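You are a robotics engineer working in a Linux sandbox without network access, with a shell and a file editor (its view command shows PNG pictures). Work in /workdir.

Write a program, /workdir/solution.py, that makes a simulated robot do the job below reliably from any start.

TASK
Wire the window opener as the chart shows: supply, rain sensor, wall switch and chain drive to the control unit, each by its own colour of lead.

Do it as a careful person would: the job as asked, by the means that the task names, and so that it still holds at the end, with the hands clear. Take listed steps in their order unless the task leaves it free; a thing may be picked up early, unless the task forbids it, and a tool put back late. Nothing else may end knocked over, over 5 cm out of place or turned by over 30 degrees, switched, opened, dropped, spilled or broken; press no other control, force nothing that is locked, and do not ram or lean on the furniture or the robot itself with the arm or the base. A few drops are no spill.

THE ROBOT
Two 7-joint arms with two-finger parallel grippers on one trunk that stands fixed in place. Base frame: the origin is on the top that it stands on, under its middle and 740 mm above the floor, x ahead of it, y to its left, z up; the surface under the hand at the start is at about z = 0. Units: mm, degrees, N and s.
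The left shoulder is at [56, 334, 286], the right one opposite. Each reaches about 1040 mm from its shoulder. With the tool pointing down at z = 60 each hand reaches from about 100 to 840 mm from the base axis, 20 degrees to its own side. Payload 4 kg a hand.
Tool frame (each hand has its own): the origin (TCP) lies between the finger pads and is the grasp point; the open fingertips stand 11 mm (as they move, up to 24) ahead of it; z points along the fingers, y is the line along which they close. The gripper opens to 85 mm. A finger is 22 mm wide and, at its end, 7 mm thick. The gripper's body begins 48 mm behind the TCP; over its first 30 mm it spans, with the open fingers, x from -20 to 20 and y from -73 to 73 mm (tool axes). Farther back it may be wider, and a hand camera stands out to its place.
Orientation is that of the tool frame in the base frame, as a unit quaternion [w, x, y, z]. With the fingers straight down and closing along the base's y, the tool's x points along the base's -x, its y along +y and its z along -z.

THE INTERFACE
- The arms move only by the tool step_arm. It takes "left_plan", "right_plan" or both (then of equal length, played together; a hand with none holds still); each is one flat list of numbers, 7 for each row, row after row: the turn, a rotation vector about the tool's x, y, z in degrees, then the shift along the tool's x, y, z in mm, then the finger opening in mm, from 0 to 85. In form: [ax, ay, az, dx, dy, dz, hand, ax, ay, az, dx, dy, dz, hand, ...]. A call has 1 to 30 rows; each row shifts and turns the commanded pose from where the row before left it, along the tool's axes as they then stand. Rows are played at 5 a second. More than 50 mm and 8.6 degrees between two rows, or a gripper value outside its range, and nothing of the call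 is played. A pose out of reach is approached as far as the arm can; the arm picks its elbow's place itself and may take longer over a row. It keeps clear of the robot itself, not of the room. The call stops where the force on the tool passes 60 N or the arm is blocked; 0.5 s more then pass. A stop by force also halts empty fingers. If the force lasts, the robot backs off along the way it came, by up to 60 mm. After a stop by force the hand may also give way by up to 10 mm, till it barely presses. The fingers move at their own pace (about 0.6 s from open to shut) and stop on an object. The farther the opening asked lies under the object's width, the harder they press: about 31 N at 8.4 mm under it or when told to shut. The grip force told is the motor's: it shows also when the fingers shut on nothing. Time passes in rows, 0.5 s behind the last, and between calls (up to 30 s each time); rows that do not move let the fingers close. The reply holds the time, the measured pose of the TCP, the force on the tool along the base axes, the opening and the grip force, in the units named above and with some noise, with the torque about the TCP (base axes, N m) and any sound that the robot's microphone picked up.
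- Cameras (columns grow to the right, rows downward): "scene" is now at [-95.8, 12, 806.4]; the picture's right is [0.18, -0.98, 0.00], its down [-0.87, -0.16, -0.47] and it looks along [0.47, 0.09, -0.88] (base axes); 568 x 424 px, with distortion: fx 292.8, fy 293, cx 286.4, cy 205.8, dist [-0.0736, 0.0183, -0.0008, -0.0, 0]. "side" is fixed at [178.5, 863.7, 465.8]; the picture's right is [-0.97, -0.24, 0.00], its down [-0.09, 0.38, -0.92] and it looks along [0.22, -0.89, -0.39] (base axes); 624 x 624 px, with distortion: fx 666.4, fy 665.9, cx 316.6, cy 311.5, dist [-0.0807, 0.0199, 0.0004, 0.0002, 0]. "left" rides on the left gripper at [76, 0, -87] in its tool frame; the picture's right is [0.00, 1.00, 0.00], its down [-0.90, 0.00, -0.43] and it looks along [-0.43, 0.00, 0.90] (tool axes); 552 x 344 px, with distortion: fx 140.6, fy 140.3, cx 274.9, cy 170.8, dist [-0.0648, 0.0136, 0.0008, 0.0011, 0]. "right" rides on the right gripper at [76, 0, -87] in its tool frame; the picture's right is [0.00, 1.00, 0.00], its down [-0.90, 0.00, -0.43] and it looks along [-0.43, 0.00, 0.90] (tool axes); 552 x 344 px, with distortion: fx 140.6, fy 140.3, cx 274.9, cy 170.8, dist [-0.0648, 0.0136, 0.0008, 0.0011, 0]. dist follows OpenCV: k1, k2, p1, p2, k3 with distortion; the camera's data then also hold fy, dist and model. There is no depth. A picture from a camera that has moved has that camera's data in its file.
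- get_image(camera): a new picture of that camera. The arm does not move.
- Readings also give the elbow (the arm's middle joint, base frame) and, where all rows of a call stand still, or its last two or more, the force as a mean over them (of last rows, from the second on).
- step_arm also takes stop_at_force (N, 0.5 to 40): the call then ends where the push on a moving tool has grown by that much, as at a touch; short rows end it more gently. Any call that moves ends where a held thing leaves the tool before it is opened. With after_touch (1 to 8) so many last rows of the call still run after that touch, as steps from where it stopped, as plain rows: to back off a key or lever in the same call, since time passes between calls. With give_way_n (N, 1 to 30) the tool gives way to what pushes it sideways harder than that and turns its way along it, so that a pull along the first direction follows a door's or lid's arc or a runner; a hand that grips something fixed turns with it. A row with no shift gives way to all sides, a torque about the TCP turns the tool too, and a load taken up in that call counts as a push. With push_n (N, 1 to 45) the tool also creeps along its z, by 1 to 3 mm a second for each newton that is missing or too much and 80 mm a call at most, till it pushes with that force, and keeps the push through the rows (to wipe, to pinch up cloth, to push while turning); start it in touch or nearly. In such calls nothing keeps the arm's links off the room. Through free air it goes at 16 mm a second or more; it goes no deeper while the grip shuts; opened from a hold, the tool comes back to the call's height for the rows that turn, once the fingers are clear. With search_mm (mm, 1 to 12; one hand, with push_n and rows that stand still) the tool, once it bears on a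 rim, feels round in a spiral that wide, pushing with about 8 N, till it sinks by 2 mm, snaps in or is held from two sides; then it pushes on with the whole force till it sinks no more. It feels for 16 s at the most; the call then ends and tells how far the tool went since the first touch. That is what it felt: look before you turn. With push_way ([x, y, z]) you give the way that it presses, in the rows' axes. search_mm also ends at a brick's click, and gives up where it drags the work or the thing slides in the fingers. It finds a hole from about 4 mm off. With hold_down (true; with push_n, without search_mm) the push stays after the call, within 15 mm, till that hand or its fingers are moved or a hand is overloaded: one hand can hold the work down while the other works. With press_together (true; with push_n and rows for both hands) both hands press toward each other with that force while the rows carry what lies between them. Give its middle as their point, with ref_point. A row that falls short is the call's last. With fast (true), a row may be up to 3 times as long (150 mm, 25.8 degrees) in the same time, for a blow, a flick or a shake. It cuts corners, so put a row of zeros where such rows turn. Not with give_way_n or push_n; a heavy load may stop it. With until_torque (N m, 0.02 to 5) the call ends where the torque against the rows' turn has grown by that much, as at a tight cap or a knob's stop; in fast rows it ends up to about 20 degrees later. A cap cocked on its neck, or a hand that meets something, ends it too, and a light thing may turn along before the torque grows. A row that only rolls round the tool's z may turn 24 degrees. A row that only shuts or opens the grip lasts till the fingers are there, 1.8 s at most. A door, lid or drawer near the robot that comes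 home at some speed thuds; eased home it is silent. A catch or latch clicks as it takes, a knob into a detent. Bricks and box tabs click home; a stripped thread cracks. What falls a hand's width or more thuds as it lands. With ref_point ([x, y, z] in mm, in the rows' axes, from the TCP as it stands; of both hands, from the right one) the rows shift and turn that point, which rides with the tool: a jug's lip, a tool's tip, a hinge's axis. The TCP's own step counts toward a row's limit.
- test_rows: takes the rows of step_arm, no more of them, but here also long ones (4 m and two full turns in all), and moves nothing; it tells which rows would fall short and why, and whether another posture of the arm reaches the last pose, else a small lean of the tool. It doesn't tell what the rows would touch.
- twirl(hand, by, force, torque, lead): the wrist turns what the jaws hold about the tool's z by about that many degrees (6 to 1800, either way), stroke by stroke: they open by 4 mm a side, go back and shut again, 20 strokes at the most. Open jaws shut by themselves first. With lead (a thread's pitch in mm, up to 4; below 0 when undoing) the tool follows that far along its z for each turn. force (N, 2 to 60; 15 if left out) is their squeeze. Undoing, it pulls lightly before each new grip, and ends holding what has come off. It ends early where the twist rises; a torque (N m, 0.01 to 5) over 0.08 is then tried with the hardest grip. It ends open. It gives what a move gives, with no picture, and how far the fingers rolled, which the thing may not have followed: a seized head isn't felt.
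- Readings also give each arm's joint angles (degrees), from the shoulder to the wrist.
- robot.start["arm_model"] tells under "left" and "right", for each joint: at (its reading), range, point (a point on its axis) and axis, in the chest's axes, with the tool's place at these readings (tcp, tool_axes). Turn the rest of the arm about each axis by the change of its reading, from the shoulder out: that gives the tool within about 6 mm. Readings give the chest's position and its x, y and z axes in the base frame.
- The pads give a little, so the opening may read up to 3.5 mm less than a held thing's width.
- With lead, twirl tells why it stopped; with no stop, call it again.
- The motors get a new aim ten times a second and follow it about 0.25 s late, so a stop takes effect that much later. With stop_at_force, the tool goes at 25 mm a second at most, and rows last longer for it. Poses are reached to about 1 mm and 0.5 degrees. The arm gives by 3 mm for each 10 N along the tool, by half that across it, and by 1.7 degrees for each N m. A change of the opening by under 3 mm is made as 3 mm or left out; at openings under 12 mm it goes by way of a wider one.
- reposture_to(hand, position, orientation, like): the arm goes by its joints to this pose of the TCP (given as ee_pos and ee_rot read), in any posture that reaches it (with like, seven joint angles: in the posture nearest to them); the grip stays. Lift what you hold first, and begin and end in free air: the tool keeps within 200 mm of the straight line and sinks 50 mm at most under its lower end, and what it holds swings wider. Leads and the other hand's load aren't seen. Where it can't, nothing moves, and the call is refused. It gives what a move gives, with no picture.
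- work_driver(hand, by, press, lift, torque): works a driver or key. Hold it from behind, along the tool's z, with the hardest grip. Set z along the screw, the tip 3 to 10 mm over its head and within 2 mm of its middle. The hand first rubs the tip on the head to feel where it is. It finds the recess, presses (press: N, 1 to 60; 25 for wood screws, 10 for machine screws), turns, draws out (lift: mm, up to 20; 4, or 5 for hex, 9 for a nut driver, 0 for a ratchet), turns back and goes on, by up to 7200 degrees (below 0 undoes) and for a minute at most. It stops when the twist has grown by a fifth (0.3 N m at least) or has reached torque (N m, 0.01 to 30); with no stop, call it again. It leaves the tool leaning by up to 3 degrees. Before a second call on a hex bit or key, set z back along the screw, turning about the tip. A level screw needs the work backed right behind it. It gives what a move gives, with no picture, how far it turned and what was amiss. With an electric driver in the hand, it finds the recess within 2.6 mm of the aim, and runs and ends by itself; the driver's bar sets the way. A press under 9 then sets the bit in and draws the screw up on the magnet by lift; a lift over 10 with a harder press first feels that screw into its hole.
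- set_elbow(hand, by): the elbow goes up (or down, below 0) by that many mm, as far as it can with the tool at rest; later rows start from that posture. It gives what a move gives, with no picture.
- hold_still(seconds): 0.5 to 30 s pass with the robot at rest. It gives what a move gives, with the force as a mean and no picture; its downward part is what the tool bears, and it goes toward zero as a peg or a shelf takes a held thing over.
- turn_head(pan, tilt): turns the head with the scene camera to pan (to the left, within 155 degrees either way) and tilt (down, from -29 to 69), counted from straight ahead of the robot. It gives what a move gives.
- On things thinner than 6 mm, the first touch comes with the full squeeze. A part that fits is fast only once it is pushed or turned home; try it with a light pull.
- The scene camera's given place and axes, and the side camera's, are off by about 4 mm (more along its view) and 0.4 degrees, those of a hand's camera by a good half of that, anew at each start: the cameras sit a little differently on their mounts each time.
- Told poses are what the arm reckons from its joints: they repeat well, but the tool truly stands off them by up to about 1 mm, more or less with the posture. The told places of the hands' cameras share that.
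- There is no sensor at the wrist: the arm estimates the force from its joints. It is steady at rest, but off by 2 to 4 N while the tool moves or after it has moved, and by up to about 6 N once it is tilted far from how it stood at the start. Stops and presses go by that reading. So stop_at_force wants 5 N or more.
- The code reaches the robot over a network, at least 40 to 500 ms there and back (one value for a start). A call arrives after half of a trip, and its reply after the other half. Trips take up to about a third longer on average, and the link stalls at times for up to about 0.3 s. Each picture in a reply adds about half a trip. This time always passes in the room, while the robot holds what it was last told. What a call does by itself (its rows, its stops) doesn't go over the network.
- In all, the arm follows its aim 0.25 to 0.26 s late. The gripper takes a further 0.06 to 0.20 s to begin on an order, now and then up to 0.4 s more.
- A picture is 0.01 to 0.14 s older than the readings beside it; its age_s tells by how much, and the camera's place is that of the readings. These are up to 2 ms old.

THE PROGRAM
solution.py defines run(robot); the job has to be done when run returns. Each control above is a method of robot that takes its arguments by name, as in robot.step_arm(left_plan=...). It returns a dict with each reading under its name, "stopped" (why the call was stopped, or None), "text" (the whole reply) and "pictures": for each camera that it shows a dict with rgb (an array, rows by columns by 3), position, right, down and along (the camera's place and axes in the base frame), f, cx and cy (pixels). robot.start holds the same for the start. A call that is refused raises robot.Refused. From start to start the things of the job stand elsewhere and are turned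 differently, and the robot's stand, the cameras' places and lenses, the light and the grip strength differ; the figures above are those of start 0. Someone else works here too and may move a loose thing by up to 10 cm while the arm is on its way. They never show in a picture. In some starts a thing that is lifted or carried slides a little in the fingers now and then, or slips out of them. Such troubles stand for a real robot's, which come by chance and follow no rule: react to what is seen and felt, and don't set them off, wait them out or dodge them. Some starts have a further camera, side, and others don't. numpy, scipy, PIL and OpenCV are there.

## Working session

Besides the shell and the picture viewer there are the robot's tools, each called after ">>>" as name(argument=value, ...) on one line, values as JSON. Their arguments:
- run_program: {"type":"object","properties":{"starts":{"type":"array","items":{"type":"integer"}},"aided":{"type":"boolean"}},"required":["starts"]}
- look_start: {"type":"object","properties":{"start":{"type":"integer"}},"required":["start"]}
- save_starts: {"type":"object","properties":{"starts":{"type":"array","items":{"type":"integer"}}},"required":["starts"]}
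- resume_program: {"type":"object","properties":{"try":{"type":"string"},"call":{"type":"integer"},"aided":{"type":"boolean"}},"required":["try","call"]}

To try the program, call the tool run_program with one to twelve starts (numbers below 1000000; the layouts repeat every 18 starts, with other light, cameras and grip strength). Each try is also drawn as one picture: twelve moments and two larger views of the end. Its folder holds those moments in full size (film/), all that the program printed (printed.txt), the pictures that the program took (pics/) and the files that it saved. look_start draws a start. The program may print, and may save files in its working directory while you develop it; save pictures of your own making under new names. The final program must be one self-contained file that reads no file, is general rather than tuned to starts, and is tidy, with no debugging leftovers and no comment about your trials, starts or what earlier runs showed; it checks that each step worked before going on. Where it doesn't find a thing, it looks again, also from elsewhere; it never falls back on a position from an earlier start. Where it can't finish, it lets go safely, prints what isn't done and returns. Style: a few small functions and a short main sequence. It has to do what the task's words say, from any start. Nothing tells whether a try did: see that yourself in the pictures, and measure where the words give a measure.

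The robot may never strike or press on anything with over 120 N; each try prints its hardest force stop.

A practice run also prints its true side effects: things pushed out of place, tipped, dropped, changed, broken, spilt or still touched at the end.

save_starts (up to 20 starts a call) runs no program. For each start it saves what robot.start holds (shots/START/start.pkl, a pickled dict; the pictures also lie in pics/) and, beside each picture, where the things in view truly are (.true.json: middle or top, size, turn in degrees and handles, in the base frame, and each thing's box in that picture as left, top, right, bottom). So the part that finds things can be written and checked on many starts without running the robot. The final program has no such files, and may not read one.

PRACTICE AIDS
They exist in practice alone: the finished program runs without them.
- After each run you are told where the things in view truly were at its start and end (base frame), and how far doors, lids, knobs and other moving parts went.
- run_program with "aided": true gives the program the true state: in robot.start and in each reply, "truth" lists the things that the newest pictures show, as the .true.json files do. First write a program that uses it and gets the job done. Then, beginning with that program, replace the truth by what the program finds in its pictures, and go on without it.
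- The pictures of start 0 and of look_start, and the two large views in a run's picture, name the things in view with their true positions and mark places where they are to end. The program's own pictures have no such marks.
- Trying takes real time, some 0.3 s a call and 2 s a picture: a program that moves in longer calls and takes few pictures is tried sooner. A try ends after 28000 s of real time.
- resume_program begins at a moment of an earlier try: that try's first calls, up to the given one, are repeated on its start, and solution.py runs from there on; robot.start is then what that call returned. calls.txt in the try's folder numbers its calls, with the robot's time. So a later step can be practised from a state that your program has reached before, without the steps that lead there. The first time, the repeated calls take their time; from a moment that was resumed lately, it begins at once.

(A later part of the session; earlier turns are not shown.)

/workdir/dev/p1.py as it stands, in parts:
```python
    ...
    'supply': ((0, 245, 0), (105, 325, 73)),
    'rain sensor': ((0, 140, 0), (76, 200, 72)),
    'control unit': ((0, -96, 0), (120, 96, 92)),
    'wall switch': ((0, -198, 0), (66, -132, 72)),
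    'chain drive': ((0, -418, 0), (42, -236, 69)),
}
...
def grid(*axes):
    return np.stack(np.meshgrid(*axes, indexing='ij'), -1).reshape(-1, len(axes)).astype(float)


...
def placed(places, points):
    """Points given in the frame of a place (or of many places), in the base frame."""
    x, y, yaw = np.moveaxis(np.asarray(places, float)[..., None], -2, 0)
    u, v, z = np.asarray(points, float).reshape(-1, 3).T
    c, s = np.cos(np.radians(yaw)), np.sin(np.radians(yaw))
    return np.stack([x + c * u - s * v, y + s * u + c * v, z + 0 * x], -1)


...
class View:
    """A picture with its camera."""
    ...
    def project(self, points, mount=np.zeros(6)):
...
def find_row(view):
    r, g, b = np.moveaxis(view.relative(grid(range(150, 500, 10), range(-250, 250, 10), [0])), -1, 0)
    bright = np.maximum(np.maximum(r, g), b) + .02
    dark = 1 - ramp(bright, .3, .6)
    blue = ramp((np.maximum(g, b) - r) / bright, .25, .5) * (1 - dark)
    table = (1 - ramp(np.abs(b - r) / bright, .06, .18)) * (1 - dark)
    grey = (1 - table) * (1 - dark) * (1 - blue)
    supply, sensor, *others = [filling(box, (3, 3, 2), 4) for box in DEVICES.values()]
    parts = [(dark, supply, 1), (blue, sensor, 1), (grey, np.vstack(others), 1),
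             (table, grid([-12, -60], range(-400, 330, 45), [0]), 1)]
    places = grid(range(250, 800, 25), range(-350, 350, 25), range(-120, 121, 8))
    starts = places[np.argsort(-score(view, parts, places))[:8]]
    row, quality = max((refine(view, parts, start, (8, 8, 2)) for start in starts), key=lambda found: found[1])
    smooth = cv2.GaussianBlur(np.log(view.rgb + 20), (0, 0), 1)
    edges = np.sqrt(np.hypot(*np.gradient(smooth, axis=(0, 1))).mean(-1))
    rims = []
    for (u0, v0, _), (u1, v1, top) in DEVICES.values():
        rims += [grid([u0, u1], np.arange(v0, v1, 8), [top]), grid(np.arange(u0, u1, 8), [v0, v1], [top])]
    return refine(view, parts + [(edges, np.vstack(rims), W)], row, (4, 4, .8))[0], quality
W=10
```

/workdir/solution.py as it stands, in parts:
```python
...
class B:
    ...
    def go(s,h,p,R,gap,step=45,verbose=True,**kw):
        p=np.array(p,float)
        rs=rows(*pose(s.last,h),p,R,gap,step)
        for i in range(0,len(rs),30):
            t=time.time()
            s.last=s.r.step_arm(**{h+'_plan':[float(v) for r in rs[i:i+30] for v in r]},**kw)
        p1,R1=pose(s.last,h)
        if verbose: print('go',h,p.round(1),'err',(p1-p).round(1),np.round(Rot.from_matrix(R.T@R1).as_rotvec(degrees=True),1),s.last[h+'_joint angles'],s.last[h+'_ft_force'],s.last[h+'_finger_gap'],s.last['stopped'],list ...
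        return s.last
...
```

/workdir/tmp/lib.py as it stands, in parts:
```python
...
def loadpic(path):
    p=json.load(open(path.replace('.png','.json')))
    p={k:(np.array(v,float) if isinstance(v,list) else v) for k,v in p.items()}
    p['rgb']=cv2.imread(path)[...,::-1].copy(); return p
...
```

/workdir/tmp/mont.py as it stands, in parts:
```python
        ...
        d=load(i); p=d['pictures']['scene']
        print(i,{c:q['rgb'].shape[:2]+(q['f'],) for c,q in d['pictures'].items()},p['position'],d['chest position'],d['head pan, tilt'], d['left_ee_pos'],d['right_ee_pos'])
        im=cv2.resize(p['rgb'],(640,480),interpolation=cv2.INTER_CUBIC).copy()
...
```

```bash
cd /workdir/dev && sed -i 's/np.vstack(rims), W)/np.vstack(rims), 20)/; /^W=10/d' p1.py && cat > p3.py <<'E'
from p2 import *
SOCKETS=np.array([(0,v,38) for v in (285,170,72,24,-24,-72,-165,-270)],float)
def dark_dots(view):
    """Pixels of small dark spots that have a brighter ring all round."""
    grey = cv2.GaussianBlur(np.log(view.rgb.mean(-1) + 20), (0, 0), .8)
    ring = cv2.circle(np.zeros((9, 9), np.uint8), (4, 4), 4, 1)
    depth = cv2.erode(grey, ring) - grey
    dots = []
    for y, x in np.argwhere((depth > .05) & (depth == cv2.dilate(depth, np.ones((5, 5))))):
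        patch = cv2.getRectSubPix(grey, (7, 7), (float(x), float(y)))
        m = cv2.moments(np.maximum(grey[y, x] + .6 * depth[y, x] - patch, 0))
        dots.append((x - 3 + m['m10'] / m['m00'], y - 3 + m['m01'] / m['m00']))
    return np.reshape(dots, (-1, 2))

def fit_sockets(views, row, dbg=None):
    dots = [dark_dots(view) for view in views]
    def misses(place, mount):
        out = []
        for view, seen in zip(views, dots):
            d = view.project(placed(place, SOCKETS), mount)[..., None, :] - seen
            out.append(np.take_along_axis(d, (d * d).sum(-1).argmin(-1)[..., None, None], -2)[..., 0, :])
        return np.concatenate(out, -2)
    places = row + grid(range(-24, 25, 2), range(-24, 25, 2), [-1.5, 0, 1.5])
    start = places[np.exp(-(misses(places, np.zeros(6)) ** 2).sum(-1) / 12).sum(-1).argmax()]
    x = np.r_[start, np.zeros(6)]
    for scale in (2, .5):
        x = least_squares(lambda x: np.r_[misses(x[:3], x[3:]).ravel(), x[3:] * PRIOR], x, loss='cauchy', f_scale=scale).x
    m=np.linalg.norm(misses(x[:3], x[3:]), axis=-1)
    if dbg is not None: dbg.append(misses(x[:3], x[3:]))
    return x[:3], x[3:], np.sum(m < 1)
PRIOR=np.array([.1,.1,.1,.8,.8,.8])
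E
cat > t4.py <<'E'
import sys,time,json,glob; sys.path.insert(0,'/workdir/tmp')
from lib import loadpic
from p3 import *
np.set_printoptions(precision=2,suppress=True,linewidth=200)
fs=sorted(glob.glob('/workdir/runs/004_start0/pics/*_left.png'))[1:26]
V=[View(loadpic(f)) for f in fs]
for f,v in zip(fs,V):
    p=v.picture; print(f[-12:],p['position'].round(),p['along'],p['right'],len(dark_dots(v)))
t=time.time(); dbg=[]
print(fit_sockets(V,np.array([448,75,.5]),dbg),time.time()-t)
d=dbg[0].reshape(len(V),8,2); print(np.linalg.norm(d,axis=-1).clip(0,9).round(1))
E
python3 t4.py
```

```text
005_left.png [340. 359. 137.] [ 0.43 -0.   -0.9 ] [-0.  1. -0.] 56
007_left.png [339. 300. 137.] [ 0.43  0.   -0.9 ] [-0.  1.  0.] 56
009_left.png [340. 250. 138.] [ 0.43  0.   -0.9 ] [-0.  1.  0.] 68
012_left.png [339. 180. 137.] [ 0.43  0.   -0.9 ] [-0.  1.  0.] 95
014_left.png [340. 130. 137.] [ 0.43  0.   -0.9 ] [-0.  1.  0.] 86
016_left.png [338.  70. 137.] [ 0.44  0.   -0.9 ] [-0.  1.  0.] 81
018_left.png [339.  20. 138.] [ 0.43 -0.   -0.9 ] [-0.  1. -0.] 64
020_left.png [340. -40. 138.] [ 0.43 -0.01 -0.9 ] [ 0.    1.   -0.01] 75
023_left.png [340. -99. 137.] [ 0.43 -0.   -0.9 ] [ 0.  1. -0.] 82
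025_left.png [ 338. -160.  137.] [ 0.43  0.   -0.9 ] [-0.  1.  0.] 55
027_left.png [ 340. -220.  138.] [ 0.44  0.   -0.9 ] [-0.  1.  0.] 57
029_left.png [ 265. -210.  138.] [ 0.43 -0.   -0.9 ] [-0.  1. -0.] 52
031_left.png [266. -99. 137.] [ 0.43 -0.   -0.9 ] [-0.  1. -0.] 66
034_left.png [264.  27. 138.] [ 0.43  0.01 -0.9 ] [0.   1.   0.01] 66
036_left.png [264. 131. 137.] [ 0.43 -0.   -0.9 ] [ 0.  1. -0.] 69
038_left.png [265. 250. 138.] [ 0.43  0.   -0.9 ] [-0.01  1.   -0.  ] 55
041_left.png [264. 360. 138.] [ 0.43  0.   -0.9 ] [0.   1.   0.01] 52
045_left.png [340. 124. 236.] [ 0.    0.43 -0.9 ] [-1. -0. -0.] 82
047_left.png [415. 199. 238.] [-0.43  0.   -0.9 ] [-0. -1. -0.] 68
050_left.png [393. 313. 187.] [-0.26  0.   -0.97] [-0. -1.  0.] 33
052_left.png [390. 292. 180.] [-0.24 -0.   -0.97] [ 0.01 -1.   -0.  ] 45
055_left.png [380. 130. 164.] [-0.18  0.01 -0.98] [-0.01 -1.   -0.  ] 122
057_left.png [380.  29. 164.] [-0.18  0.   -0.98] [ 0. -1. -0.] 119
059_left.png [381. -99. 164.] [-0.18 -0.01 -0.98] [ 0.   -1.    0.01] 79
061_left.png [ 381. -210.  165.] [-0.18  0.   -0.98] [-0. -1. -0.] 60
(array([439.66,  64.71,  -0.04]), array([ 2.22,  0.31, -0.78, -0.23,  0.09,  0.03]), np.int64(86)) 1.6737191677093506
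[[0.6 0.1 0.5 3.9 9.  9.  9.  9. ]
 [0.6 9.  0.3 0.1 0.8 9.  9.  9. ]
 [0.6 0.5 0.3 0.3 0.3 9.  9.  9. ]
 [1.  9.  0.2 0.3 0.2 0.  9.  9. ]
 [6.9 0.2 0.  0.1 0.1 0.1 0.4 9. ]
 [9.  0.2 9.  0.1 0.1 4.8 0.3 9. ]
 [9.  0.1 0.4 9.  0.2 0.2 0.1 0.4]
 [9.  9.  0.4 0.4 9.  0.1 9.  0.2]
 [9.  9.  1.  0.6 0.3 0.3 0.3 0.4]
 [9.  9.  9.  0.1 0.1 0.2 9.  0.3]
 [9.  9.  9.  9.  0.5 0.6 0.1 0.3]
 [9.  9.  9.  0.3 0.3 0.2 9.  9. ]
 [9.  9.  0.7 9.  9.  6.1 9.  8.8]
 [4.5 0.2 9.  0.1 9.  9.  9.  0.2]
 [7.9 9.  9.  9.  9.  9.  0.4 5. ]
 [8.3 9.  9.  9.  0.2 0.2 9.  9. ]
 [8.3 9.  0.2 0.5 0.2 9.  9.  9. ]
 [5.6 0.6 0.3 0.2 0.1 9.  9.  9. ]
 [9.  9.  9.  9.  9.  9.  9.  9. ]
 [9.  0.3 9.  9.  9.  9.  9.  9. ]
 [9.  0.2 0.1 9.  0.2 9.  9.  9. ]
 [9.  0.1 0.  0.2 0.2 1.6 8.3 9. ]
 [9.  9.  0.6 0.2 0.2 0.3 0.5 9. ]
 [9.  9.  9.  9.  0.2 0.1 0.1 0.3]
 [9.  9.  9.  9.  9.  9.  0.4 0.2]]
```

```bash
cd /workdir/dev && cat > main.py <<'E'
"""Wires the window opener: each device to the control unit, by the lead that the chart gives it.

Lengths are in mm, angles in degrees. A place is (x, y, yaw) on the table. A pose is
(x, y, z, yaw, roll, tilt) of a hand: at zero angles its fingers point down and its camera is ahead.
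"""
from collections import Counter, namedtuple
from itertools import product

import cv2
import numpy as np
from scipy.optimize import least_squares
from scipy.spatial.transform import Rotation

# The devices are screwed down in one row. Its frame has the origin under the middle of the control
# unit's socket face, x into that face and y to the left. A box is its low and its high corner.
DEVICES = [((0, 245, 0), (105, 325, 73)),       # supply
           ((0, 140, 0), (76, 200, 72)),        # rain sensor
           ((0, -96, 0), (120, 96, 92)),        # control unit
           ((0, -198, 0), (66, -132, 74)),      # wall switch
           ((0, -418, 0), (42, -236, 69))]      # chain drive
CHAIN = ((0, -395, 0), (42, -350, 115))
CHART = ((150, -210, 0), (300, 210, 410))
MAST = ((-70, -55, 0), (75, 55, 250))           # in the base frame
PLUG = ((-14, -7.5, -7.5), (14, 7.5, 7.5))      # its body; the pin points along x

Socket = namedtuple('Socket', 'name colour y pin')
SOCKETS = [Socket('rain sensor', 'blue', 170, 14), Socket('RAIN', 'blue', 24, 14),
           Socket('wall switch', 'yellow', -165, 14), Socket('SWITCH', 'yellow', -24, 14),
           Socket('supply', 'red', 285, 10), Socket('POWER', 'red', 72, 10),
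           Socket('chain drive', 'black', -270, 10), Socket('MOTOR', 'black', -72, 10)]
SOCKET_Z, LYING_Z, TRAVEL_Z = 38, 7.5, 135
FINGERTIP, WRIST = 24, 310                      # ahead of and behind the TCP
GIVE = .5                                       # mm that the arm yields for each newton of a push

# A hold on a plug: how far ahead of its middle, the hand's angles to it, the fingers' opening
# beforehand, and how far ahead of the TCP the plug's axis lies.
Grip = namedtuple('Grip', 'along flip roll tilt opening depth')


class Setback(Exception):
    """A step that didn't work and can be tried anew."""


# ---------------------------------------------------------------- geometry

def grid(*axes):
    return np.stack(np.meshgrid(*axes, indexing='ij'), -1).reshape(-1, len(axes)).astype(float)


def filling(box, counts=(2, 2, 2), inset=0):
    return grid(*[np.linspace(low + inset, high - inset, n) for low, high, n in zip(*box, counts)])


def wrap(angle):
    return (angle + 180) % 360 - 180


def placed(places, points):
    """Takes points from the frame of a place, or of many places, to the base frame."""
    x, y, yaw = np.moveaxis(np.asarray(places, float)[..., None], -2, 0)
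    u, v, z = np.reshape(points, (-1, 3)).T
    c, s = np.cos(np.radians(yaw)), np.sin(np.radians(yaw))
    return np.stack([x + c * u - s * v, y + s * u + c * v, z + 0 * x], -1)


def within(place, points):
    """Takes points from the base frame to the frame of a place."""
    return placed((0, 0, -place[2]), np.subtract(points, (place[0], place[1], 0)))


def place_from(frame, place):
    return np.r_[placed(frame, (place[0], place[1], 0))[0, :2], place[2] + frame[2]]


def place_within(frame, place):
    return np.r_[within(frame, (place[0], place[1], 0))[0, :2], wrap(place[2] - frame[2])]


def axes(pose):
    return Rotation.from_euler('ZXY', (pose[3], pose[4], -pose[5]), degrees=True).as_matrix() * (1, -1, -1)


def at_height(pose, z):
    return np.r_[pose[:2], z, pose[3:]]


def outline(pose, opening):
    """Points on the outside of the gripper."""
    h = opening / 2
    tiers = [(11, h + 7, FINGERTIP), (11, h + 8, -10), (20, h + 14, -18), (14, h + 33, -22),
             (14, h / 2 + 52, -43), (20, 30, -48), (14, 70, -65), (40, 40, -80)]
    points = np.array([(x * i, y * j, z) for x, y, z in tiers for i in (-1, 0, 1) for j in (-1, -.5, 0, .5, 1)])
    return pose[:3] + points @ axes(pose).T


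def holding(grip, place, z):
    """The hand's pose when the plug that it holds is at this place and height."""
    pose = np.r_[placed(place, (grip.along, 0, z))[0], place[2] + grip.flip, grip.roll, grip.tilt]
    pose[:3] -= grip.depth * axes(pose)[:, 2]
    return pose


def low_grip(along, flip, roll, tilt, opening):
    """The grip on a lying plug that has the fingertips just clear of the table."""
    x, y, z = np.abs(axes((0, 0, 0, 0, roll, tilt))[2])
    lowest = 1.5 + 11 * x + (opening / 2 + 7) * y
    return Grip(along, flip, roll, tilt, opening, FINGERTIP + (LYING_Z - lowest) / -z)


# ---------------------------------------------------------------- seeing

def ramp(value, low, high):
    return np.clip((value - low) / (high - low), 0, 1).astype(np.float32)


class View:
    """A picture and its camera; mount corrects the camera's place and axes."""

    def __init__(self, picture, mount=np.zeros(6)):
        self.picture, self.mount = picture, mount
        self.rgb = np.asarray(picture['rgb'], np.float32)

    def project(self, points):
        p = self.picture
        local = (points - p['position']) @ np.stack([p['right'], p['down'], p['along']], 1) - self.mount[:3]
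        local = local @ Rotation.from_rotvec(self.mount[3:], degrees=True).as_matrix()
        x, y = np.moveaxis(np.clip(local[..., :2] / np.maximum(local[..., 2:], 1), -4, 4), -1, 0)
        k1, k2, p1, p2, k3 = p['dist']
        r = x * x + y * y
        gain = 1 + r * (k1 + r * (k2 + r * k3))
        return np.stack([p['cx'] + p['f'] * (x * gain + 2 * p1 * x * y + p2 * (r + 2 * x * x)),
                         p['cy'] + p['fy'] * (y * gain + 2 * p2 * x * y + p1 * (r + 2 * y * y))], -1)

    def sample(self, image, points):
        return cv2.remap(image, self.project(points).astype(np.float32), None, cv2.INTER_LINEAR)

    def blank(self, image, points):
        """Clears the part of an image that a convex thing covers."""
        hull = cv2.convexHull(np.rint(self.project(points)).astype(np.int32))
        cv2.fillConvexPoly(image, hull, 0)
        cv2.polylines(image, [hull], True, 0, 2)

    def colours(self, table):
        """Red, green, blue and brightness, relative to the table's at the given points."""
        seen = self.sample(self.rgb, table[None])[0]
        seen = seen[seen.sum(1) >= np.median(seen.sum(1)[seen.sum(1) > 0])]
        relative = self.rgb / np.median(seen, 0)
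        return *np.moveaxis(relative, -1, 0), relative.max(-1) + .02


def score(view, parts, places):
    """How well a model matches at each place. Its parts are (image, points, weight)."""
    return np.concatenate([
        sum(weight * view.sample(image, placed(some, points)).mean(1) for image, points, weight in parts)
        for some in np.array_split(places, 1 + len(places) // 10000)])


def refine(view, parts, place, step):
    for scale in (1, 1, .5, .25, .12):
        places = place + grid(*[range(-2, 3)] * 3) * step * scale
        scores = score(view, parts, places)
        place = places[scores.argmax()]
    return place, scores.max()


def find_row(view):
    """The place of the row of devices, told by their colours and edges, or None."""
    r, g, b, bright = view.colours(grid(range(150, 500, 10), range(-250, 250, 10), [0]))
    dark = 1 - ramp(bright, .3, .6)
    blue = ramp((np.maximum(g, b) - r) / bright, .25, .5) * (1 - dark)
    table = (1 - ramp(np.abs(b - r) / bright, .06, .18)) * (1 - dark)
    grey = (1 - table) * (1 - dark) * (1 - blue)
    supply, sensor, *others = [filling(box, (3, 3, 2), 4) for box in DEVICES]
    parts = [(dark, supply, 1), (blue, sensor, 1), (grey, np.vstack(others), 1),
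             (table, grid([-12, -60], range(-400, 330, 45), [0]), 1)]
    places = grid(range(250, 800, 25), range(-350, 350, 25), range(-120, 121, 8))
    fits = [refine(view, parts, place, (8, 8, 2)) for place in places[np.argsort(-score(view, parts, places))[:8]]]
    row, quality = max(fits, key=lambda fit: fit[1])
    slopes = np.gradient(cv2.GaussianBlur(np.log(view.rgb + 20), (0, 0), 1), axis=(0, 1))
    rims = np.vstack([filling(((x0, y0, top), (x1, y1, top)), counts)
                      for (x0, y0, _), (x1, y1, top) in DEVICES for counts in ((2, 14, 1), (10, 2, 1))])
    parts.append((np.sqrt(np.hypot(*slopes).mean(-1)), rims, 20))
    return refine(view, parts, row, (4, 4, .8))[0] if quality > 2.8 else None


def dark_dots(view):
    """The pixels of small dark spots that have a brighter ring all round."""
    grey = cv2.GaussianBlur(np.log(view.rgb.mean(-1) + 20), (0, 0), .8)
    rings = [cv2.circle(np.zeros((9, 9), np.uint8), (4, 4), radius, 1) for radius in (3, 4)]
    depth = np.maximum(*[cv2.erode(grey, ring) for ring in rings]) - grey
    dots = []
    for y, x in np.argwhere((depth > .05) & (depth == cv2.dilate(depth, np.ones((5, 5))))):
        patch = cv2.getRectSubPix(grey, (7, 7), (float(x), float(y)))
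        m = cv2.moments(np.maximum(grey[y, x] + .6 * depth[y, x] - patch, 0))
        dots.append((x - 3 + m['m10'] / m['m00'], y - 3 + m['m01'] / m['m00']))
    return np.array(dots or [(0, 0)])


def fit_sockets(views, row):
    """Fits the row's place and a hand camera's mount to the holes; also counts the holes that fit."""
    holes = [(0, socket.y, SOCKET_Z) for socket in SOCKETS]
    dots = [dark_dots(view) for view in views]

    def misses(place, mount):
        out = []
        for view, seen in zip(views, dots):
            view.mount = mount
            pixels = view.project(placed(place, holes))
            out.append(pixels - seen[np.linalg.norm(pixels[..., None, :] - seen, axis=-1).argmin(-1)])
        return np.concatenate(out, -2)

    places = row + grid(range(-24, 25, 2), range(-24, 25, 2), [-1, 0, 1])
    fit = np.r_[places[np.exp(-(misses(places, np.zeros(6)) ** 2).sum(-1) / 12).sum(-1).argmax()], np.zeros(6)]
    for scale in (2, .5):
        fit = least_squares(lambda x: np.r_[misses(x[:3], x[3:]).ravel(), .1 * x[3:6], .8 * x[6:]],
                            fit, loss='cauchy', f_scale=scale).x
    return fit[:3], fit[3:], np.sum(np.linalg.norm(misses(fit[:3], fit[3:]), axis=-1) < .8)


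def lead_maps(view, row, hidden):
    """For each colour of lead, an image of how much each pixel has of it."""
    r, g, b, bright = view.colours(placed(row, grid(range(-300, -20, 10), range(-300, 300, 10), [0])))
    ground = np.minimum(cv2.morphologyEx(bright, cv2.MORPH_CLOSE, np.ones((31, 31))), 1)
    tints = {'red': r - np.maximum(g, b), 'blue': b - np.maximum(r, g), 'yellow': np.minimum(r, g) - b}
    maps = {colour: ramp(tint / np.maximum(bright, .4), .1, .55) for colour, tint in tints.items()}
    maps['black'] = ramp(1 - bright / ground, .25, .75) * (1 - np.maximum.reduce(list(maps.values())))
    for image, points in product(maps.values(), hidden):
        view.blank(image, points)
    return {colour: cv2.GaussianBlur(image, (0, 0), .6) for colour, image in maps.items()}


def find_plugs(view, image, spots):
    """The places of up to two plugs that lie about these spots, in an image of their colour."""
    image = image.copy()
    body = filling(PLUG, (6, 4, 3), 1.5) + (0, 0, LYING_Z)
    beside = np.vstack([grid([-10, 0, 10], [-17, 17], [LYING_Z]), grid([-26], [-11, 11], [LYING_Z])])
    parts = [(image, body, 1), (image, grid(range(-30, -14, 3), [0], [LYING_Z]), .4),
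             (image, grid([21, 25], [-4, 0, 4], [LYING_Z]), -.3), (image, beside, -.5)]
    found = []
    for _ in range(2):
        spots = spots[view.sample(image, spots[:, None] + grid([-4, 4], [-4, 4], [LYING_Z])).mean(1) > .3]
        if not len(spots):
            break
        places = (spots[:, None] + grid([0], [0], range(0, 360, 20))).reshape(-1, 3)
        place, quality = refine(view, parts, places[score(view, parts, places).argmax()], (2, 2, 6))
        if quality < .65:
            break
        found.append(place)
        view.blank(image, placed(place, body))
    return found


# ---------------------------------------------------------------- moving

class Arm:
    """One arm: its latest readings, its moves and its own measure of where the row is."""

    def __init__(self, robot, name):
        self.robot, self.name = robot, name
        self.shoulder = np.add(robot.start['arm_model'][name]['point'][1], robot.start['chest position'])
        self.row, self.mount, self.home = None, np.zeros(6), None
        self.read(robot.start)
        self.opening = min(85, self.gap)

    def read(self, reply):
        w, x, y, z = reply[self.name + '_ee_rot']
        turn = Rotation.from_matrix(Rotation.from_quat((x, y, z, w)).as_matrix() * (1, -1, -1))
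        self.pose = np.r_[reply[self.name + '_ee_pos'], turn.as_euler('ZXY', degrees=True) * (1, 1, -1)]
        self.force, self.gap = np.array(reply[self.name + '_ft_force']), reply[self.name + '_finger_gap']
        self.joints = np.array(reply[self.name + '_joint angles'])
        self.snapped = 'snap' in reply['text']
        return not reply['stopped']

    def play(self, rows, **options):
        """Plays rows; tells whether they ran to their end."""
        return all(self.read(self.robot.step_arm(**{self.name + '_plan': np.ravel(rows[i:i + 30]).tolist()}, **options))
                   for i in range(0, len(rows), 30))

    def reach(self, pose):
        """The wrist's distance from the shoulder and its bearing from there."""
        line = pose[:3] - WRIST * axes(pose)[:, 2] - self.shoulder
        return np.linalg.norm(line), np.degrees(np.arctan2(line[1], line[0]))

    def reaches(self, pose):
        distance, bearing = self.reach(pose)
        return 285 < distance < 705 and abs(wrap(pose[3] - bearing)) < 150

    def unwound(self, pose):
        """The same pose, with the yaw counted so that the wrist's roll stays within its range."""
        bearing = self.reach(pose)[1]
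        return np.r_[pose[:3], bearing + wrap(pose[3] - bearing), pose[4:]]

    def rows(self, start, end, step):
        count = 1 + int(max(np.linalg.norm((end - start)[:3]) / step, np.linalg.norm((end - start)[3:]) / 7))
        poses = np.linspace(start, end, count + 1)
        return [[*Rotation.from_matrix(axes(a).T @ axes(b)).as_rotvec(degrees=True), *(b - a)[:3] @ axes(a), self.opening]
                for a, b in zip(poses, poses[1:])]

    def shift(self, by, step=40, **options):
        return self.play(self.rows(self.pose, self.pose + np.r_[by, 0, 0, 0], step), **options)

    def move(self, pose, step=40, **options):
        return self.play(self.rows(self.unwound(self.pose), self.unwound(pose), step), **options)

    def settle(self, pose):
        """Trims the hand onto a pose that it is close to."""
        for _ in range(3):
            self.play([[0] * 6 + [self.opening]])
            error = np.r_[pose[:3] - self.pose[:3], wrap(pose[3:] - self.pose[3:])]
            if np.abs(error).max() < .4:
                return
            if np.abs(error).max() > 12:
                break
            self.move(pose)
        if np.abs(error).max() > 2:
            raise Setback('the hand did not get to its pose')

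    def fingers(self, opening):
        self.opening = opening
        self.play([[0] * 6 + [opening]] * 2)

    def rise(self):
        if self.pose[2] < TRAVEL_Z - 5:
            self.shift((0, 0, TRAVEL_Z - self.pose[2]), 20)

    def park(self):
        """Goes to its home above and beside the work, with the elbow up and the wrist mid-range."""
        self.rise()
        self.move(self.home)
        if abs(self.joints[2]) > 35 or self.joints[1] < -20 or abs(self.joints[6]) > 60:
            self.reposture()

    def reposture(self):
        x, y, z, w = Rotation.from_matrix(axes(self.home)).as_quat()
        try:
            self.read(self.robot.reposture_to(hand=self.name, position=self.home[:3].tolist(), orientation=[w, x, y, z],
                                              like=[-self.home[3], 12, 0, 75, 0, 95, 0]))
        except self.robot.Refused:
            self.move(self.home)

    def look(self):
        return View(self.robot.get_image(camera=self.name)['pictures'][self.name], self.mount)


# ---------------------------------------------------------------- the job

class Bench:
    """The row of devices, the arms that can work at it and the sockets that have their plugs."""

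    def __init__(self, robot):
        self.robot, self.seated = robot, set()
        self.hands = [Arm(robot, 'left'), Arm(robot, 'right')]
        self.row = self.locate_row()
        self.arms = [arm for arm in self.hands if within(self.row, arm.shoulder)[0, 0] < 0]

    def look(self):
        return View(self.robot.get_image(camera='scene')['pictures']['scene'])

    def locate_row(self):
        row = find_row(View(self.robot.start['pictures']['scene']))
        for pan, tilt in product((0, 25, -25), (58, 45)):
            if row is not None:
                break
            self.robot.turn_head(pan=pan, tilt=tilt)
            row = find_row(self.look())
        if row is None:
            raise Setback('the devices were not found')
        return row

    def clear_view(self):
        """Takes both hands home, turns the head to the work and finds the row in that view."""
        for arm in self.hands:
            outward = np.sign(arm.shoulder[1])
            homes = [np.r_[placed((*arm.shoulder[:2], yaw), (380, 0, 430))[0], yaw, 0, 0] for yaw in (22 * outward, -22 * outward)]
            arm.home = next((home for home in homes if within(self.row, home[:3])[0, 0] < CHART[0][0]), homes[0])
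            arm.opening = 30
            arm.shift((0, 0, max(0, 380 - arm.pose[2])))
            arm.shift(arm.home[:3] - arm.pose[:3])
            if arm in self.arms:
                arm.reposture()
        x, y, _ = placed(self.row, (-120, 0, 0))[0]
        self.robot.turn_head(pan=float(np.degrees(np.arctan2(y, x + 100))), tilt=60)
        row = find_row(self.look())
        self.row = self.row if row is None else row

    def survey(self, arm):
        """Measures the row with a hand's camera, from opposite sides so that its mount's error shows."""
        views = []
        for x, z in ((-105, 70), (-125, 55)):
            for turn in (80, -80):
                for y in np.sign(turn) * np.array([140, 0, -140]) - 20:
                    pose = np.r_[placed(self.row, (x, y, z))[0], self.row[2] + turn, 0, 15]
                    if arm.reaches(pose):
                        if arm.pose[2] > TRAVEL_Z:
                            arm.move(at_height(pose, TRAVEL_Z))
                        arm.move(pose)
                        arm.play([[0] * 6 + [arm.opening]])
                        views.append(arm.look())
            row, mount, holes = fit_sockets(views, self.row)
            if holes >= 10:
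                arm.row, arm.mount = row, mount
                break
        arm.park()

    def boxes(self):
        plugs = [((-42, s.y - 7.5, SOCKET_Z - 7.5), (0, s.y + 7.5, SOCKET_Z + 7.5)) for s in self.seated]
        return DEVICES + [CHAIN] + plugs

    def maps(self, view, row):
        hidden = [placed(row, filling(box, inset=-3)) for box in self.boxes()] + [filling(MAST)]
        return lead_maps(view, row, hidden + [outline(arm.pose, arm.opening) for arm in self.hands])

    def fits(self, arm, pose, opening):
        """Whether the arm reaches a pose and can come down to it with room round the gripper."""
        if not arm.reaches(pose):
            return False
        points = outline(pose, opening)
        for boxes, local in ((self.boxes() + [CHART], within(arm.row, points)), ([MAST], points)):
            low, high = np.moveaxis(boxes, 1, 0)[:, :, None]
            if np.all((local < high + 3) & (local > (low - 3) * (1, 1, 0) - (0, 0, 99)), -1).any():
                return False
        return True

    def at_socket(self, arm, grip, socket, short=0):
        """The hand's pose with the held plug's body so far short of the socket's face."""
        return holding(grip, place_from(arm.row, (PLUG[0][0] - short, socket.y, 0)), SOCKET_Z)

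    def socket_grip(self, arm, grip, socket):
        """The grip, rolled about the pin so that it can push the plug home, or None."""
        if not -8 <= grip.along <= 0:
            return None
        for roll in (0, 12, -12, 24, -24):
            rolled = grip._replace(roll=roll)
            if (self.fits(arm, self.at_socket(arm, rolled, socket), 26)
                    and arm.reaches(self.at_socket(arm, rolled, socket, 40))):
                return rolled

    def direct(self, arm, grip, socket):
        return abs(grip.roll) <= 8 and self.socket_grip(arm, grip, socket) is not None

    def plan(self, arms, plug, socket, clutter):
        """The arm and the grip for a plug (placed in the row's frame), best one that goes straight on to the socket."""
        options = []
        for arm, (cost, grip) in product(arms, GRIPS):
            side = .004 * arm.reach(self.at_socket(arm, grip, socket))[0]
            options.append((cost + side + clutter(grip), arm, grip))
        options.sort(key=lambda option: option[0])
        fallback = None
        for cost, arm, grip in options:
            if fallback and cost > fallback[0] + 12:
                break
            if self.fits(arm, holding(grip, place_from(arm.row, plug), LYING_Z), grip.opening):
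                if self.direct(arm, grip, socket):
                    return arm, grip
                fallback = fallback or (cost, arm, grip)
        if not fallback:
            raise Setback('no hand can get at the plug')
        return fallback[1:]

    def free_spot(self, arm, grip, near, socket, crowding):
        """A place close by to lay the held plug on, from where a hand can take it on to the socket."""
        spots = [(x, y, near[2] * turn) for x in (-110, -150, -200) for y in near[1] + np.arange(-240, 241, 40)
                 for turn in (1, .6, .3, 0)]
        spots.sort(key=lambda spot: np.linalg.norm((spot - near) * (1, 1, .7)) + 600 * crowding(spot))
        for spot, roll in product(spots, (0, grip.roll)):
            pose = holding(grip._replace(roll=roll), place_from(arm.row, spot), LYING_Z)
            if self.fits(arm, pose, 40) and any(
                    self.fits(other, holding(plain, place_from(other.row, spot), LYING_Z), 50) and self.direct(other, plain, socket)
                    for other, plain in product(self.arms, PLAIN_GRIPS)):
                return pose
        return holding(grip, place_from(arm.row, (min(near[0], -110), near[1], near[2])), LYING_Z)

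    def inspect(self, arm, grip, plug, colour):
        """Looks at a plug from above; returns its place in the row's frame, the view and what lies about."""
        for _ in range(3):
            over = at_height(holding(grip._replace(roll=0), place_from(arm.row, plug), LYING_Z), TRAVEL_Z)
            over[:2] = placed(over[[0, 1, 3]], (-30, 0, 0))[0, :2]
            arm.move(over)
            arm.play([[0] * 6 + [arm.opening]])
            view = arm.look()
            maps = self.maps(view, arm.row)
            spots = grid(range(-130, 131, 3), range(-130, 131, 3), [0]) + (plug[0], plug[1], 0)
            found = [place_within(arm.row, place) for place in find_plugs(view, maps[colour], placed(arm.row, spots[spots[:, 0] < 0]))]
            if not found:
                break
            expected, plug = plug, min(found, key=lambda place: np.linalg.norm((place - plug)[:2]))
            if np.linalg.norm((plug - expected)[:2]) < 25:
                return plug, view, sum(maps.values())
        raise Setback('the plug is not where it was seen')

    def pick(self, arm, grip, plug):
        """Takes a lying plug and lifts it; returns the grip as it turned out."""
        pose = holding(grip, place_from(arm.row, plug), LYING_Z)
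        arm.opening = grip.opening
        arm.move(at_height(pose, TRAVEL_Z - 20))
        arm.settle(at_height(pose, TRAVEL_Z - 20))
        arm.move(at_height(pose, pose[2] + 24), 15)
        arm.settle(at_height(pose, pose[2] + 24))
        if not arm.move(pose, 2, stop_at_force=8):
            arm.shift((0, 0, 2))
        if arm.pose[2] - pose[2] > 7:
            raise Setback('the fingers came down on something')
        arm.fingers(0)
        grip = grip._replace(depth=(LYING_Z - arm.pose[2]) / axes(arm.pose)[2, 2])
        arm.shift((0, 0, 55), 8)
        if arm.gap < 2:
            raise Setback('the plug was missed')
        return grip

    def lay(self, arm, pose):
        arm.move(at_height(pose, pose[2] + 30), 12, stop_at_force=15)
        arm.move(at_height(pose, pose[2] + 1), 3, stop_at_force=8)

    def push(self, arm, by, step=1, **options):
        return arm.shift(placed((0, 0, arm.row[2]), (by, 0, 0))[0], step, **options)

    def insert(self, arm, grip, socket):
        """Carries the held plug to its socket and pushes it in till it snaps home."""
        ready, home = self.at_socket(arm, grip, socket, socket.pin + 5), self.at_socket(arm, grip, socket)
        before = self.at_socket(arm, grip, socket, socket.pin + 25)
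        if not arm.move(at_height(before, before[2] + 25), 12, stop_at_force=15):
            raise Setback('the lead is caught')
        arm.move(before, 10)
        if not 13 < arm.gap < 17:
            raise Setback('the plug is not held squarely')
        arm.move(ready, 10)
        arm.settle(ready)
        ahead, rest = placed((0, 0, arm.row[2]), (1, 0, 0))[0], arm.force

        def short():
            return (home - arm.pose)[:3] @ ahead

        def load():
            return (rest - arm.force) @ ahead

        self.push(arm, socket.pin + 10, stop_at_force=12)
        if not arm.snapped and short() > socket.pin - 4:
            arm.play([[0] * 6 + [0]] * 5, push_n=14, search_mm=6, push_way=(ahead @ axes(arm.pose)).tolist())
        for _ in range(12):
            if arm.snapped or load() > 46 or short() > socket.pin - 2 or short() < -6:
                break
            self.push(arm, 4)
        snapped = arm.snapped
        self.push(arm, -GIVE * max(load(), 0), 3)
        if not snapped:
            self.push(arm, -socket.pin - 20, 3)
            raise Setback('the plug did not snap in')
        self.seated.add(socket)

    def connect(self, socket, plug, view, image):
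        """One attempt at a socket: takes the plug there, or to where it can be taken better."""
        def crowding(spot):
            return view.sample(image, placed(place_from(self.row, spot), grid(range(-24, 25, 6), range(-24, 25, 6), [4]))[None]).mean()

        arm, grip = self.plan(self.arms, plug, socket, lambda grip: 0)
        try:
            plug, close, things = self.inspect(arm, grip, plug, socket.colour)

            def clutter(grip):
                sides = np.arange(12, grip.opening / 2 + 9, 2)
                points = grid(np.arange(-12, 13, 3) + grip.along, np.r_[sides, -sides], [4])
                return 60 * close.sample(things, placed(place_from(arm.row, plug), points)[None]).mean()

            _, grip = self.plan([arm], plug, socket, clutter)
            grip = self.pick(arm, grip, plug)
            if self.direct(arm, grip, socket) and 13 < arm.gap < 17:
                grip = self.socket_grip(arm, grip, socket)
                try:
                    self.insert(arm, grip, socket)
                except Setback:
                    if arm.gap > 2:
                        self.lay(arm, self.free_spot(arm, grip, np.array([-110, socket.y, 0]), socket, crowding))
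                    raise
            else:
                self.lay(arm, self.free_spot(arm, grip, plug, socket, crowding))
        finally:
            if arm.opening == 0:
                arm.fingers(26)
            arm.park()

    def loose_plugs(self):
        view = self.look()
        maps = self.maps(view, self.row)
        spots = placed(self.row, grid(range(-380, -5, 4), range(-440, 440, 4), [0]))
        plugs = {colour: [place_within(self.row, place) for place in find_plugs(view, image, spots)] for colour, image in maps.items()}
        return plugs, view, sum(maps.values())


GRIPS = sorted(((abs(along + 4) / 3 + flip / 60 + abs(roll) / 2.5 + abs(tilt - (-12 if flip else 12)) / 6 + (30 - opening) / 4,
                 low_grip(along, flip, roll, tilt, opening))
                for along, flip, roll, tilt, opening in product(
                    (-4, -8, 0, 8, -16), (0, 180), (0, 8, -8, 16, -16, 24, -24, 32, -32), (12, 22, 32, 0, -12, -22, -32), (30, 24))),
               key=lambda entry: entry[0])
PLAIN_GRIPS = [low_grip(-4, 0, 0, tilt, 30) for tilt in (12, 22)]


def run(robot):
    bench = Bench(robot)
    bench.clear_view()
    for arm in bench.arms:
        bench.survey(arm)
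    bench.arms = [arm for arm in bench.arms if arm.row is not None]
    tries = Counter()
    for _ in range(24):
        plugs, view, image = bench.loose_plugs()
        todo = [s for s in SOCKETS if s not in bench.seated and plugs[s.colour] and tries[s] < 5]
        if not todo:
            break
        socket = todo[0]
        tries[socket] += 1
        try:
            bench.connect(socket, max(plugs[socket.colour], key=lambda plug: plug[0]), view, image)
        except Setback as setback:
            print(f'{socket.name}: {setback}')
    for socket in SOCKETS:
        if socket not in bench.seated:
            print(f'not done: the {socket.colour} lead is not plugged into {socket.name}')
E
cat > hook.py <<'E'


# ======== practice-only logging
import traceback as _tb
np.set_printoptions(precision=1, suppress=True, linewidth=220)
_st = {'n': 0, 'truth': [], 'bench': None}
def _fmt(v):
    if isinstance(v, Arm): return v.name
    if isinstance(v, Socket): return v.name
    if isinstance(v, Grip): return 'G(%g,%g,r%g,t%g,o%g,d%.1f)' % v
    if isinstance(v, (tuple, list)): return '(' + ','.join(_fmt(x) for x in v) + ')'
    if isinstance(v, dict): return '{' + ','.join(k + ':' + _fmt(x) for k, x in v.items()) + '}'
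    if isinstance(v, np.ndarray): return str(v) if v.size < 10 else '.'
    if isinstance(v, (int, float, str, np.number, np.bool_)) or v is None: return str(v)
    return '.'
def _trace(owner, name):
    f = getattr(owner, name) if owner else globals()[name]
    def g(*a, **k):
        out = f(*a, **k)
        print('#', name, _fmt(a[1:] if owner else a), '->', _fmt(out))
        return out
    setattr(owner, name, g) if owner else globals().__setitem__(name, g)
for _n in ('plan', 'free_spot', 'inspect', 'pick', 'loose_plugs', 'insert'):
    if hasattr(Bench, _n): _trace(Bench, _n)
for _n in ('find_row', 'fit_sockets', 'held_plug'):
    if _n in globals(): _trace(None, _n)
class _Proxy:
    def __init__(s, r): s._r = r; s.start = r.start; s.Refused = r.Refused
    def __getattr__(s, name):
        f = getattr(s._r, name)
        def g(**k):
            r = f(**k); _st['n'] += 1
            h = k.get('hand') or next((x[:-5] for x in k if x.endswith('_plan')), None)
            line = f"  {_st['n']} t{r.get('t', 0):.0f} {name[:5]}"
            if h:
                w, x, y, z = r[h + '_ee_rot']
                e = Rotation.from_matrix(Rotation.from_quat((x, y, z, w)).as_matrix() * (1, -1, -1)).as_euler('ZXY', degrees=True) * (1, 1, -1)
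                line += f" {h[0]} n{len(k.get(h + '_plan', [])) // 7} {np.r_[r[h + '_ee_pos'], e]} F{np.array(r[h + '_ft_force'])} g{r[h + '_finger_gap']} j{np.array(r[h + '_joint angles']).round().astype(int)}"
                line += ' ' + ','.join(f'{a}' for a in k if not a.endswith('_plan') and a not in ('hand', 'position', 'orientation', 'like'))
                ex = [l for l in r['text'].split('\n') if not l.startswith(('left_', 'right_', 'chest', 'head', 't:', 'left joints', 'right joints'))]
                if ex: line += ' ' + str(ex)
            else:
                line += ' ' + str(k.get('camera', ''))
                if 'truth' in r: line += ' ' + ' '.join(t['name'][:3] + str([round(c) for c in t['centre']]) for t in r['truth'] if 'plug' in t['name'])
            print(line)
            return r
        return g
_run = run
def run(robot):
    try: _run(_Proxy(robot))
    except Exception: print(_tb.format_exc())
E
cat > build.sh <<'E'
#!/bin/bash
cd /workdir/dev; cat main.py hook.py > ../solution.py; python3 -c "
import sys; sys.path.insert(0,'/workdir'); import solution"
E
chmod +x build.sh; ./build.sh; python3 - <<'E'
import sys; sys.path.insert(0,'/workdir/dev')
from main import *
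for g in GRIPS[:3]+[(0,low_grip(-4,0,24,0,24))]: print(g, holding(g[1],(0,0,0),7.5))
E
```

```text
(0.0, Grip(along=-4, flip=0, roll=0, tilt=12, opening=30, depth=np.float64(20.204078609180065))) [-8.20066415  0.         27.26257102  0.          0.         12.        ]
(1.3333333333333333, Grip(along=-8, flip=0, roll=0, tilt=12, opening=30, depth=np.float64(20.204078609180065))) [-12.20066415   0.          27.26257102   0.           0.
  12.        ]
(1.3333333333333333, Grip(along=0, flip=0, roll=0, tilt=12, opening=30, depth=np.float64(20.204078609180065))) [-4.20066415  0.         27.26257102  0.          0.         12.        ]
(0, Grip(along=-4, flip=0, roll=24, tilt=0, opening=24, depth=np.float64(25.891527349825907))) [ -4.         -10.53103292  31.1530872    0.          24.
   0.        ]
```

>>> run_program(starts=[12], aided=true)

```text
start 12: the program ran to its end; ended at 609 s after 355 calls; force stops 0; side effects: none; picture: runs/008_start12/film.png
truly, at the start (base frame, mm): red lead middle [240.0, 154.0, 3.0]; red plug middle [196.0, 29.0, 8.0], turned -102.0 degrees; red plug middle [243.0, 21.0, 8.0], turned -97.0 degrees; blue lead middle [363.0, 180.0, 3.0]; blue plug middle [319.0, 52.0, 8.0], turned -81.0 degrees; blue plug middle [366.0, 44.0, 8.0], turned -108.0 degrees; yellow lead middle [359.0, -211.0, 3.0]; yellow plug middle [305.0, -87.0, 8.0], turned -77.0 degrees; yellow plug middle [352.0, -76.0, 8.0], turned -72.0 degrees; black lead middle [239.0, -201.0, 3.0]; black plug middle [196.0, -76.0, 8.0], turned -102.0 degrees; black plug middle [243.0, -68.0, 8.0], turned -78.0 degrees
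truly, at the end (base frame, mm): red lead middle [306.0, 194.0, 18.0]; red plug middle [425.0, 87.0, 38.0], turned -20.0 degrees; red plug middle [425.0, 300.0, 38.0], turned -91.0 degrees; blue lead middle [300.0, 119.0, 19.0]; blue plug middle [427.0, 39.0, 38.0], turned 114.0 degrees; blue plug middle [427.0, 185.0, 38.0], turned 99.0 degrees; yellow lead middle [323.0, -133.0, 19.0]; yellow plug middle [427.0, -9.0, 38.0], turned -25.0 degrees; yellow plug middle [427.0, -150.0, 38.0], turned -22.0 degrees; black lead middle [304.0, -154.0, 17.0]; black plug middle [425.0, -57.0, 38.0], turned 100.0 degrees; black plug middle [424.0, -254.0, 38.0], turned -159.0 degrees
5   83.3 -179.9    0.   -11.8] F[-0.8  1.9  0.4] g15.3 j[ 26  48 -49  99  59  55  78] stop_at_force
  339 t584 step_ l n3 [ 382.4  -57.1   59.  -179.9   -0.1  -11.8] F[0.6 1.2 0.2] g15.3 j[ 27  51 -48 100  62  53  75] 
  340 t585 step_ l n2 [403.2 -57.5  58.9 179.8  -0.  -12.3] F[ 0.1  0.4 -1.2] g15.3 j[ 26  52 -47  98  62  54  78] 
  341 t586 step_ l n1 [402.8 -57.7  59.1 179.8  -0.  -12.4] F[ 0.2  0.2 -0.8] g15.3 j[ 26  52 -47  98  62  54  78] 
  342 t587 step_ l n1 [ 402.8  -57.9   59.1 -179.8    0.   -11.9] F[-0.8 -0.4 -0.1] g15.3 j[ 26  52 -48  98  62  54  78] 
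  343 t588 step_ l n1 [ 402.8  -57.7   59.  -179.8    0.   -11.9] F[-0.7 -0.2  0. ] g15.3 j[ 26  52 -48  98  62  54  78] 
  344 t588 step_ l n1 [ 401.6  -57.6   58.8 -179.8    0.   -11.9] F[1.6 0.5 0.3] g15.3 j[ 26  52 -47  98  62  54  78] 
  345 t589 step_ l n1 [ 401.5  -57.6   58.6 -179.8    0.   -11.9] F[1.3 0.3 0. ] g15.3 j[ 26  52 -47  98  62  54  78] 
  346 t590 step_ l n1 [402.7 -57.5  58.7 179.8  -0.  -11.9] F[0.9 0.4 0.8] g15.3 j[ 26  52 -48  98  62  54  78] 
  347 t594 step_ l n20 [411.8 -57.1  58.7 179.6  -0.2 -11.8] F[-1.6  0.6 -1.9] g15.0 j[ 25  52 -48  97  61  54  80] stop_at_force ["stopped in row 17 (left hand): the force on the tool changed by as much as was asked; the commanded pose now lies on the row's line, as far along as the tool got"]
  348 t595 step_ l n5 [411.9 -57.1  58.9 179.5  -0.3 -11.4] F[-8.1  2.2  0.5] g15.0 j[ 25  52 -48  96  61  55  81] 
  349 t597 step_ l n5 [414.5 -57.1  58.7 179.9   0.1 -11.4] F[-9.4  1.7  2. ] g15.0 j[ 25  52 -48  96  61  54  81] 
  350 t599 step_ l n5 [415.8 -57.1  58.8 179.8  -0.3 -11.4] F[-14.    2.2   4. ] g15.0 j[ 25  53 -48  96  61  55  81]  ['heard: snap']
  351 t600 step_ l n3 [415.7 -57.1  58.6 179.9  -0.  -11.7] F[-2.6 -0.3  0.9] g15.0 j[ 25  52 -47  96  61  54  80] 
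# insert (left,G(-4,180,r0,t-12,o30,d21.2),MOTOR) -> None
  352 t601 step_ l n2 [416.9 -57.1  58.4 179.9  -0.  -11.7] F[-0.6  0.6  0.1] g25.8 j[ 25  52 -47  96  61  54  81] 
  353 t602 step_ l n4 [416.9 -56.6 135.3 179.9   0.1 -11.8] F[0.5 0.6 0.2] g25.8 j[ 22  46 -52  92  54  62  88] 
  354 t609 step_ l n29 [411.5 477.4 430.   22.1  -0.4   0. ] F[-0.8  0.2 -0.8] g25.8 j[-33  10 -12  73   2  97  -1] 
  355 t0 get_i scene red[425, 87, 38] red[425, 300, 38] blu[427, 39, 38] blu[427, 185, 38] yel[427, -9, 38] yel[427, -150, 38] bla[425, -57, 38] bla[424, -254, 38]
# loose_plugs () -> ({red:(),blue:(),yellow:([-133.5 -237.   -38.3],[-174.8 -203.7  140.8]),black:()},.,.)
```

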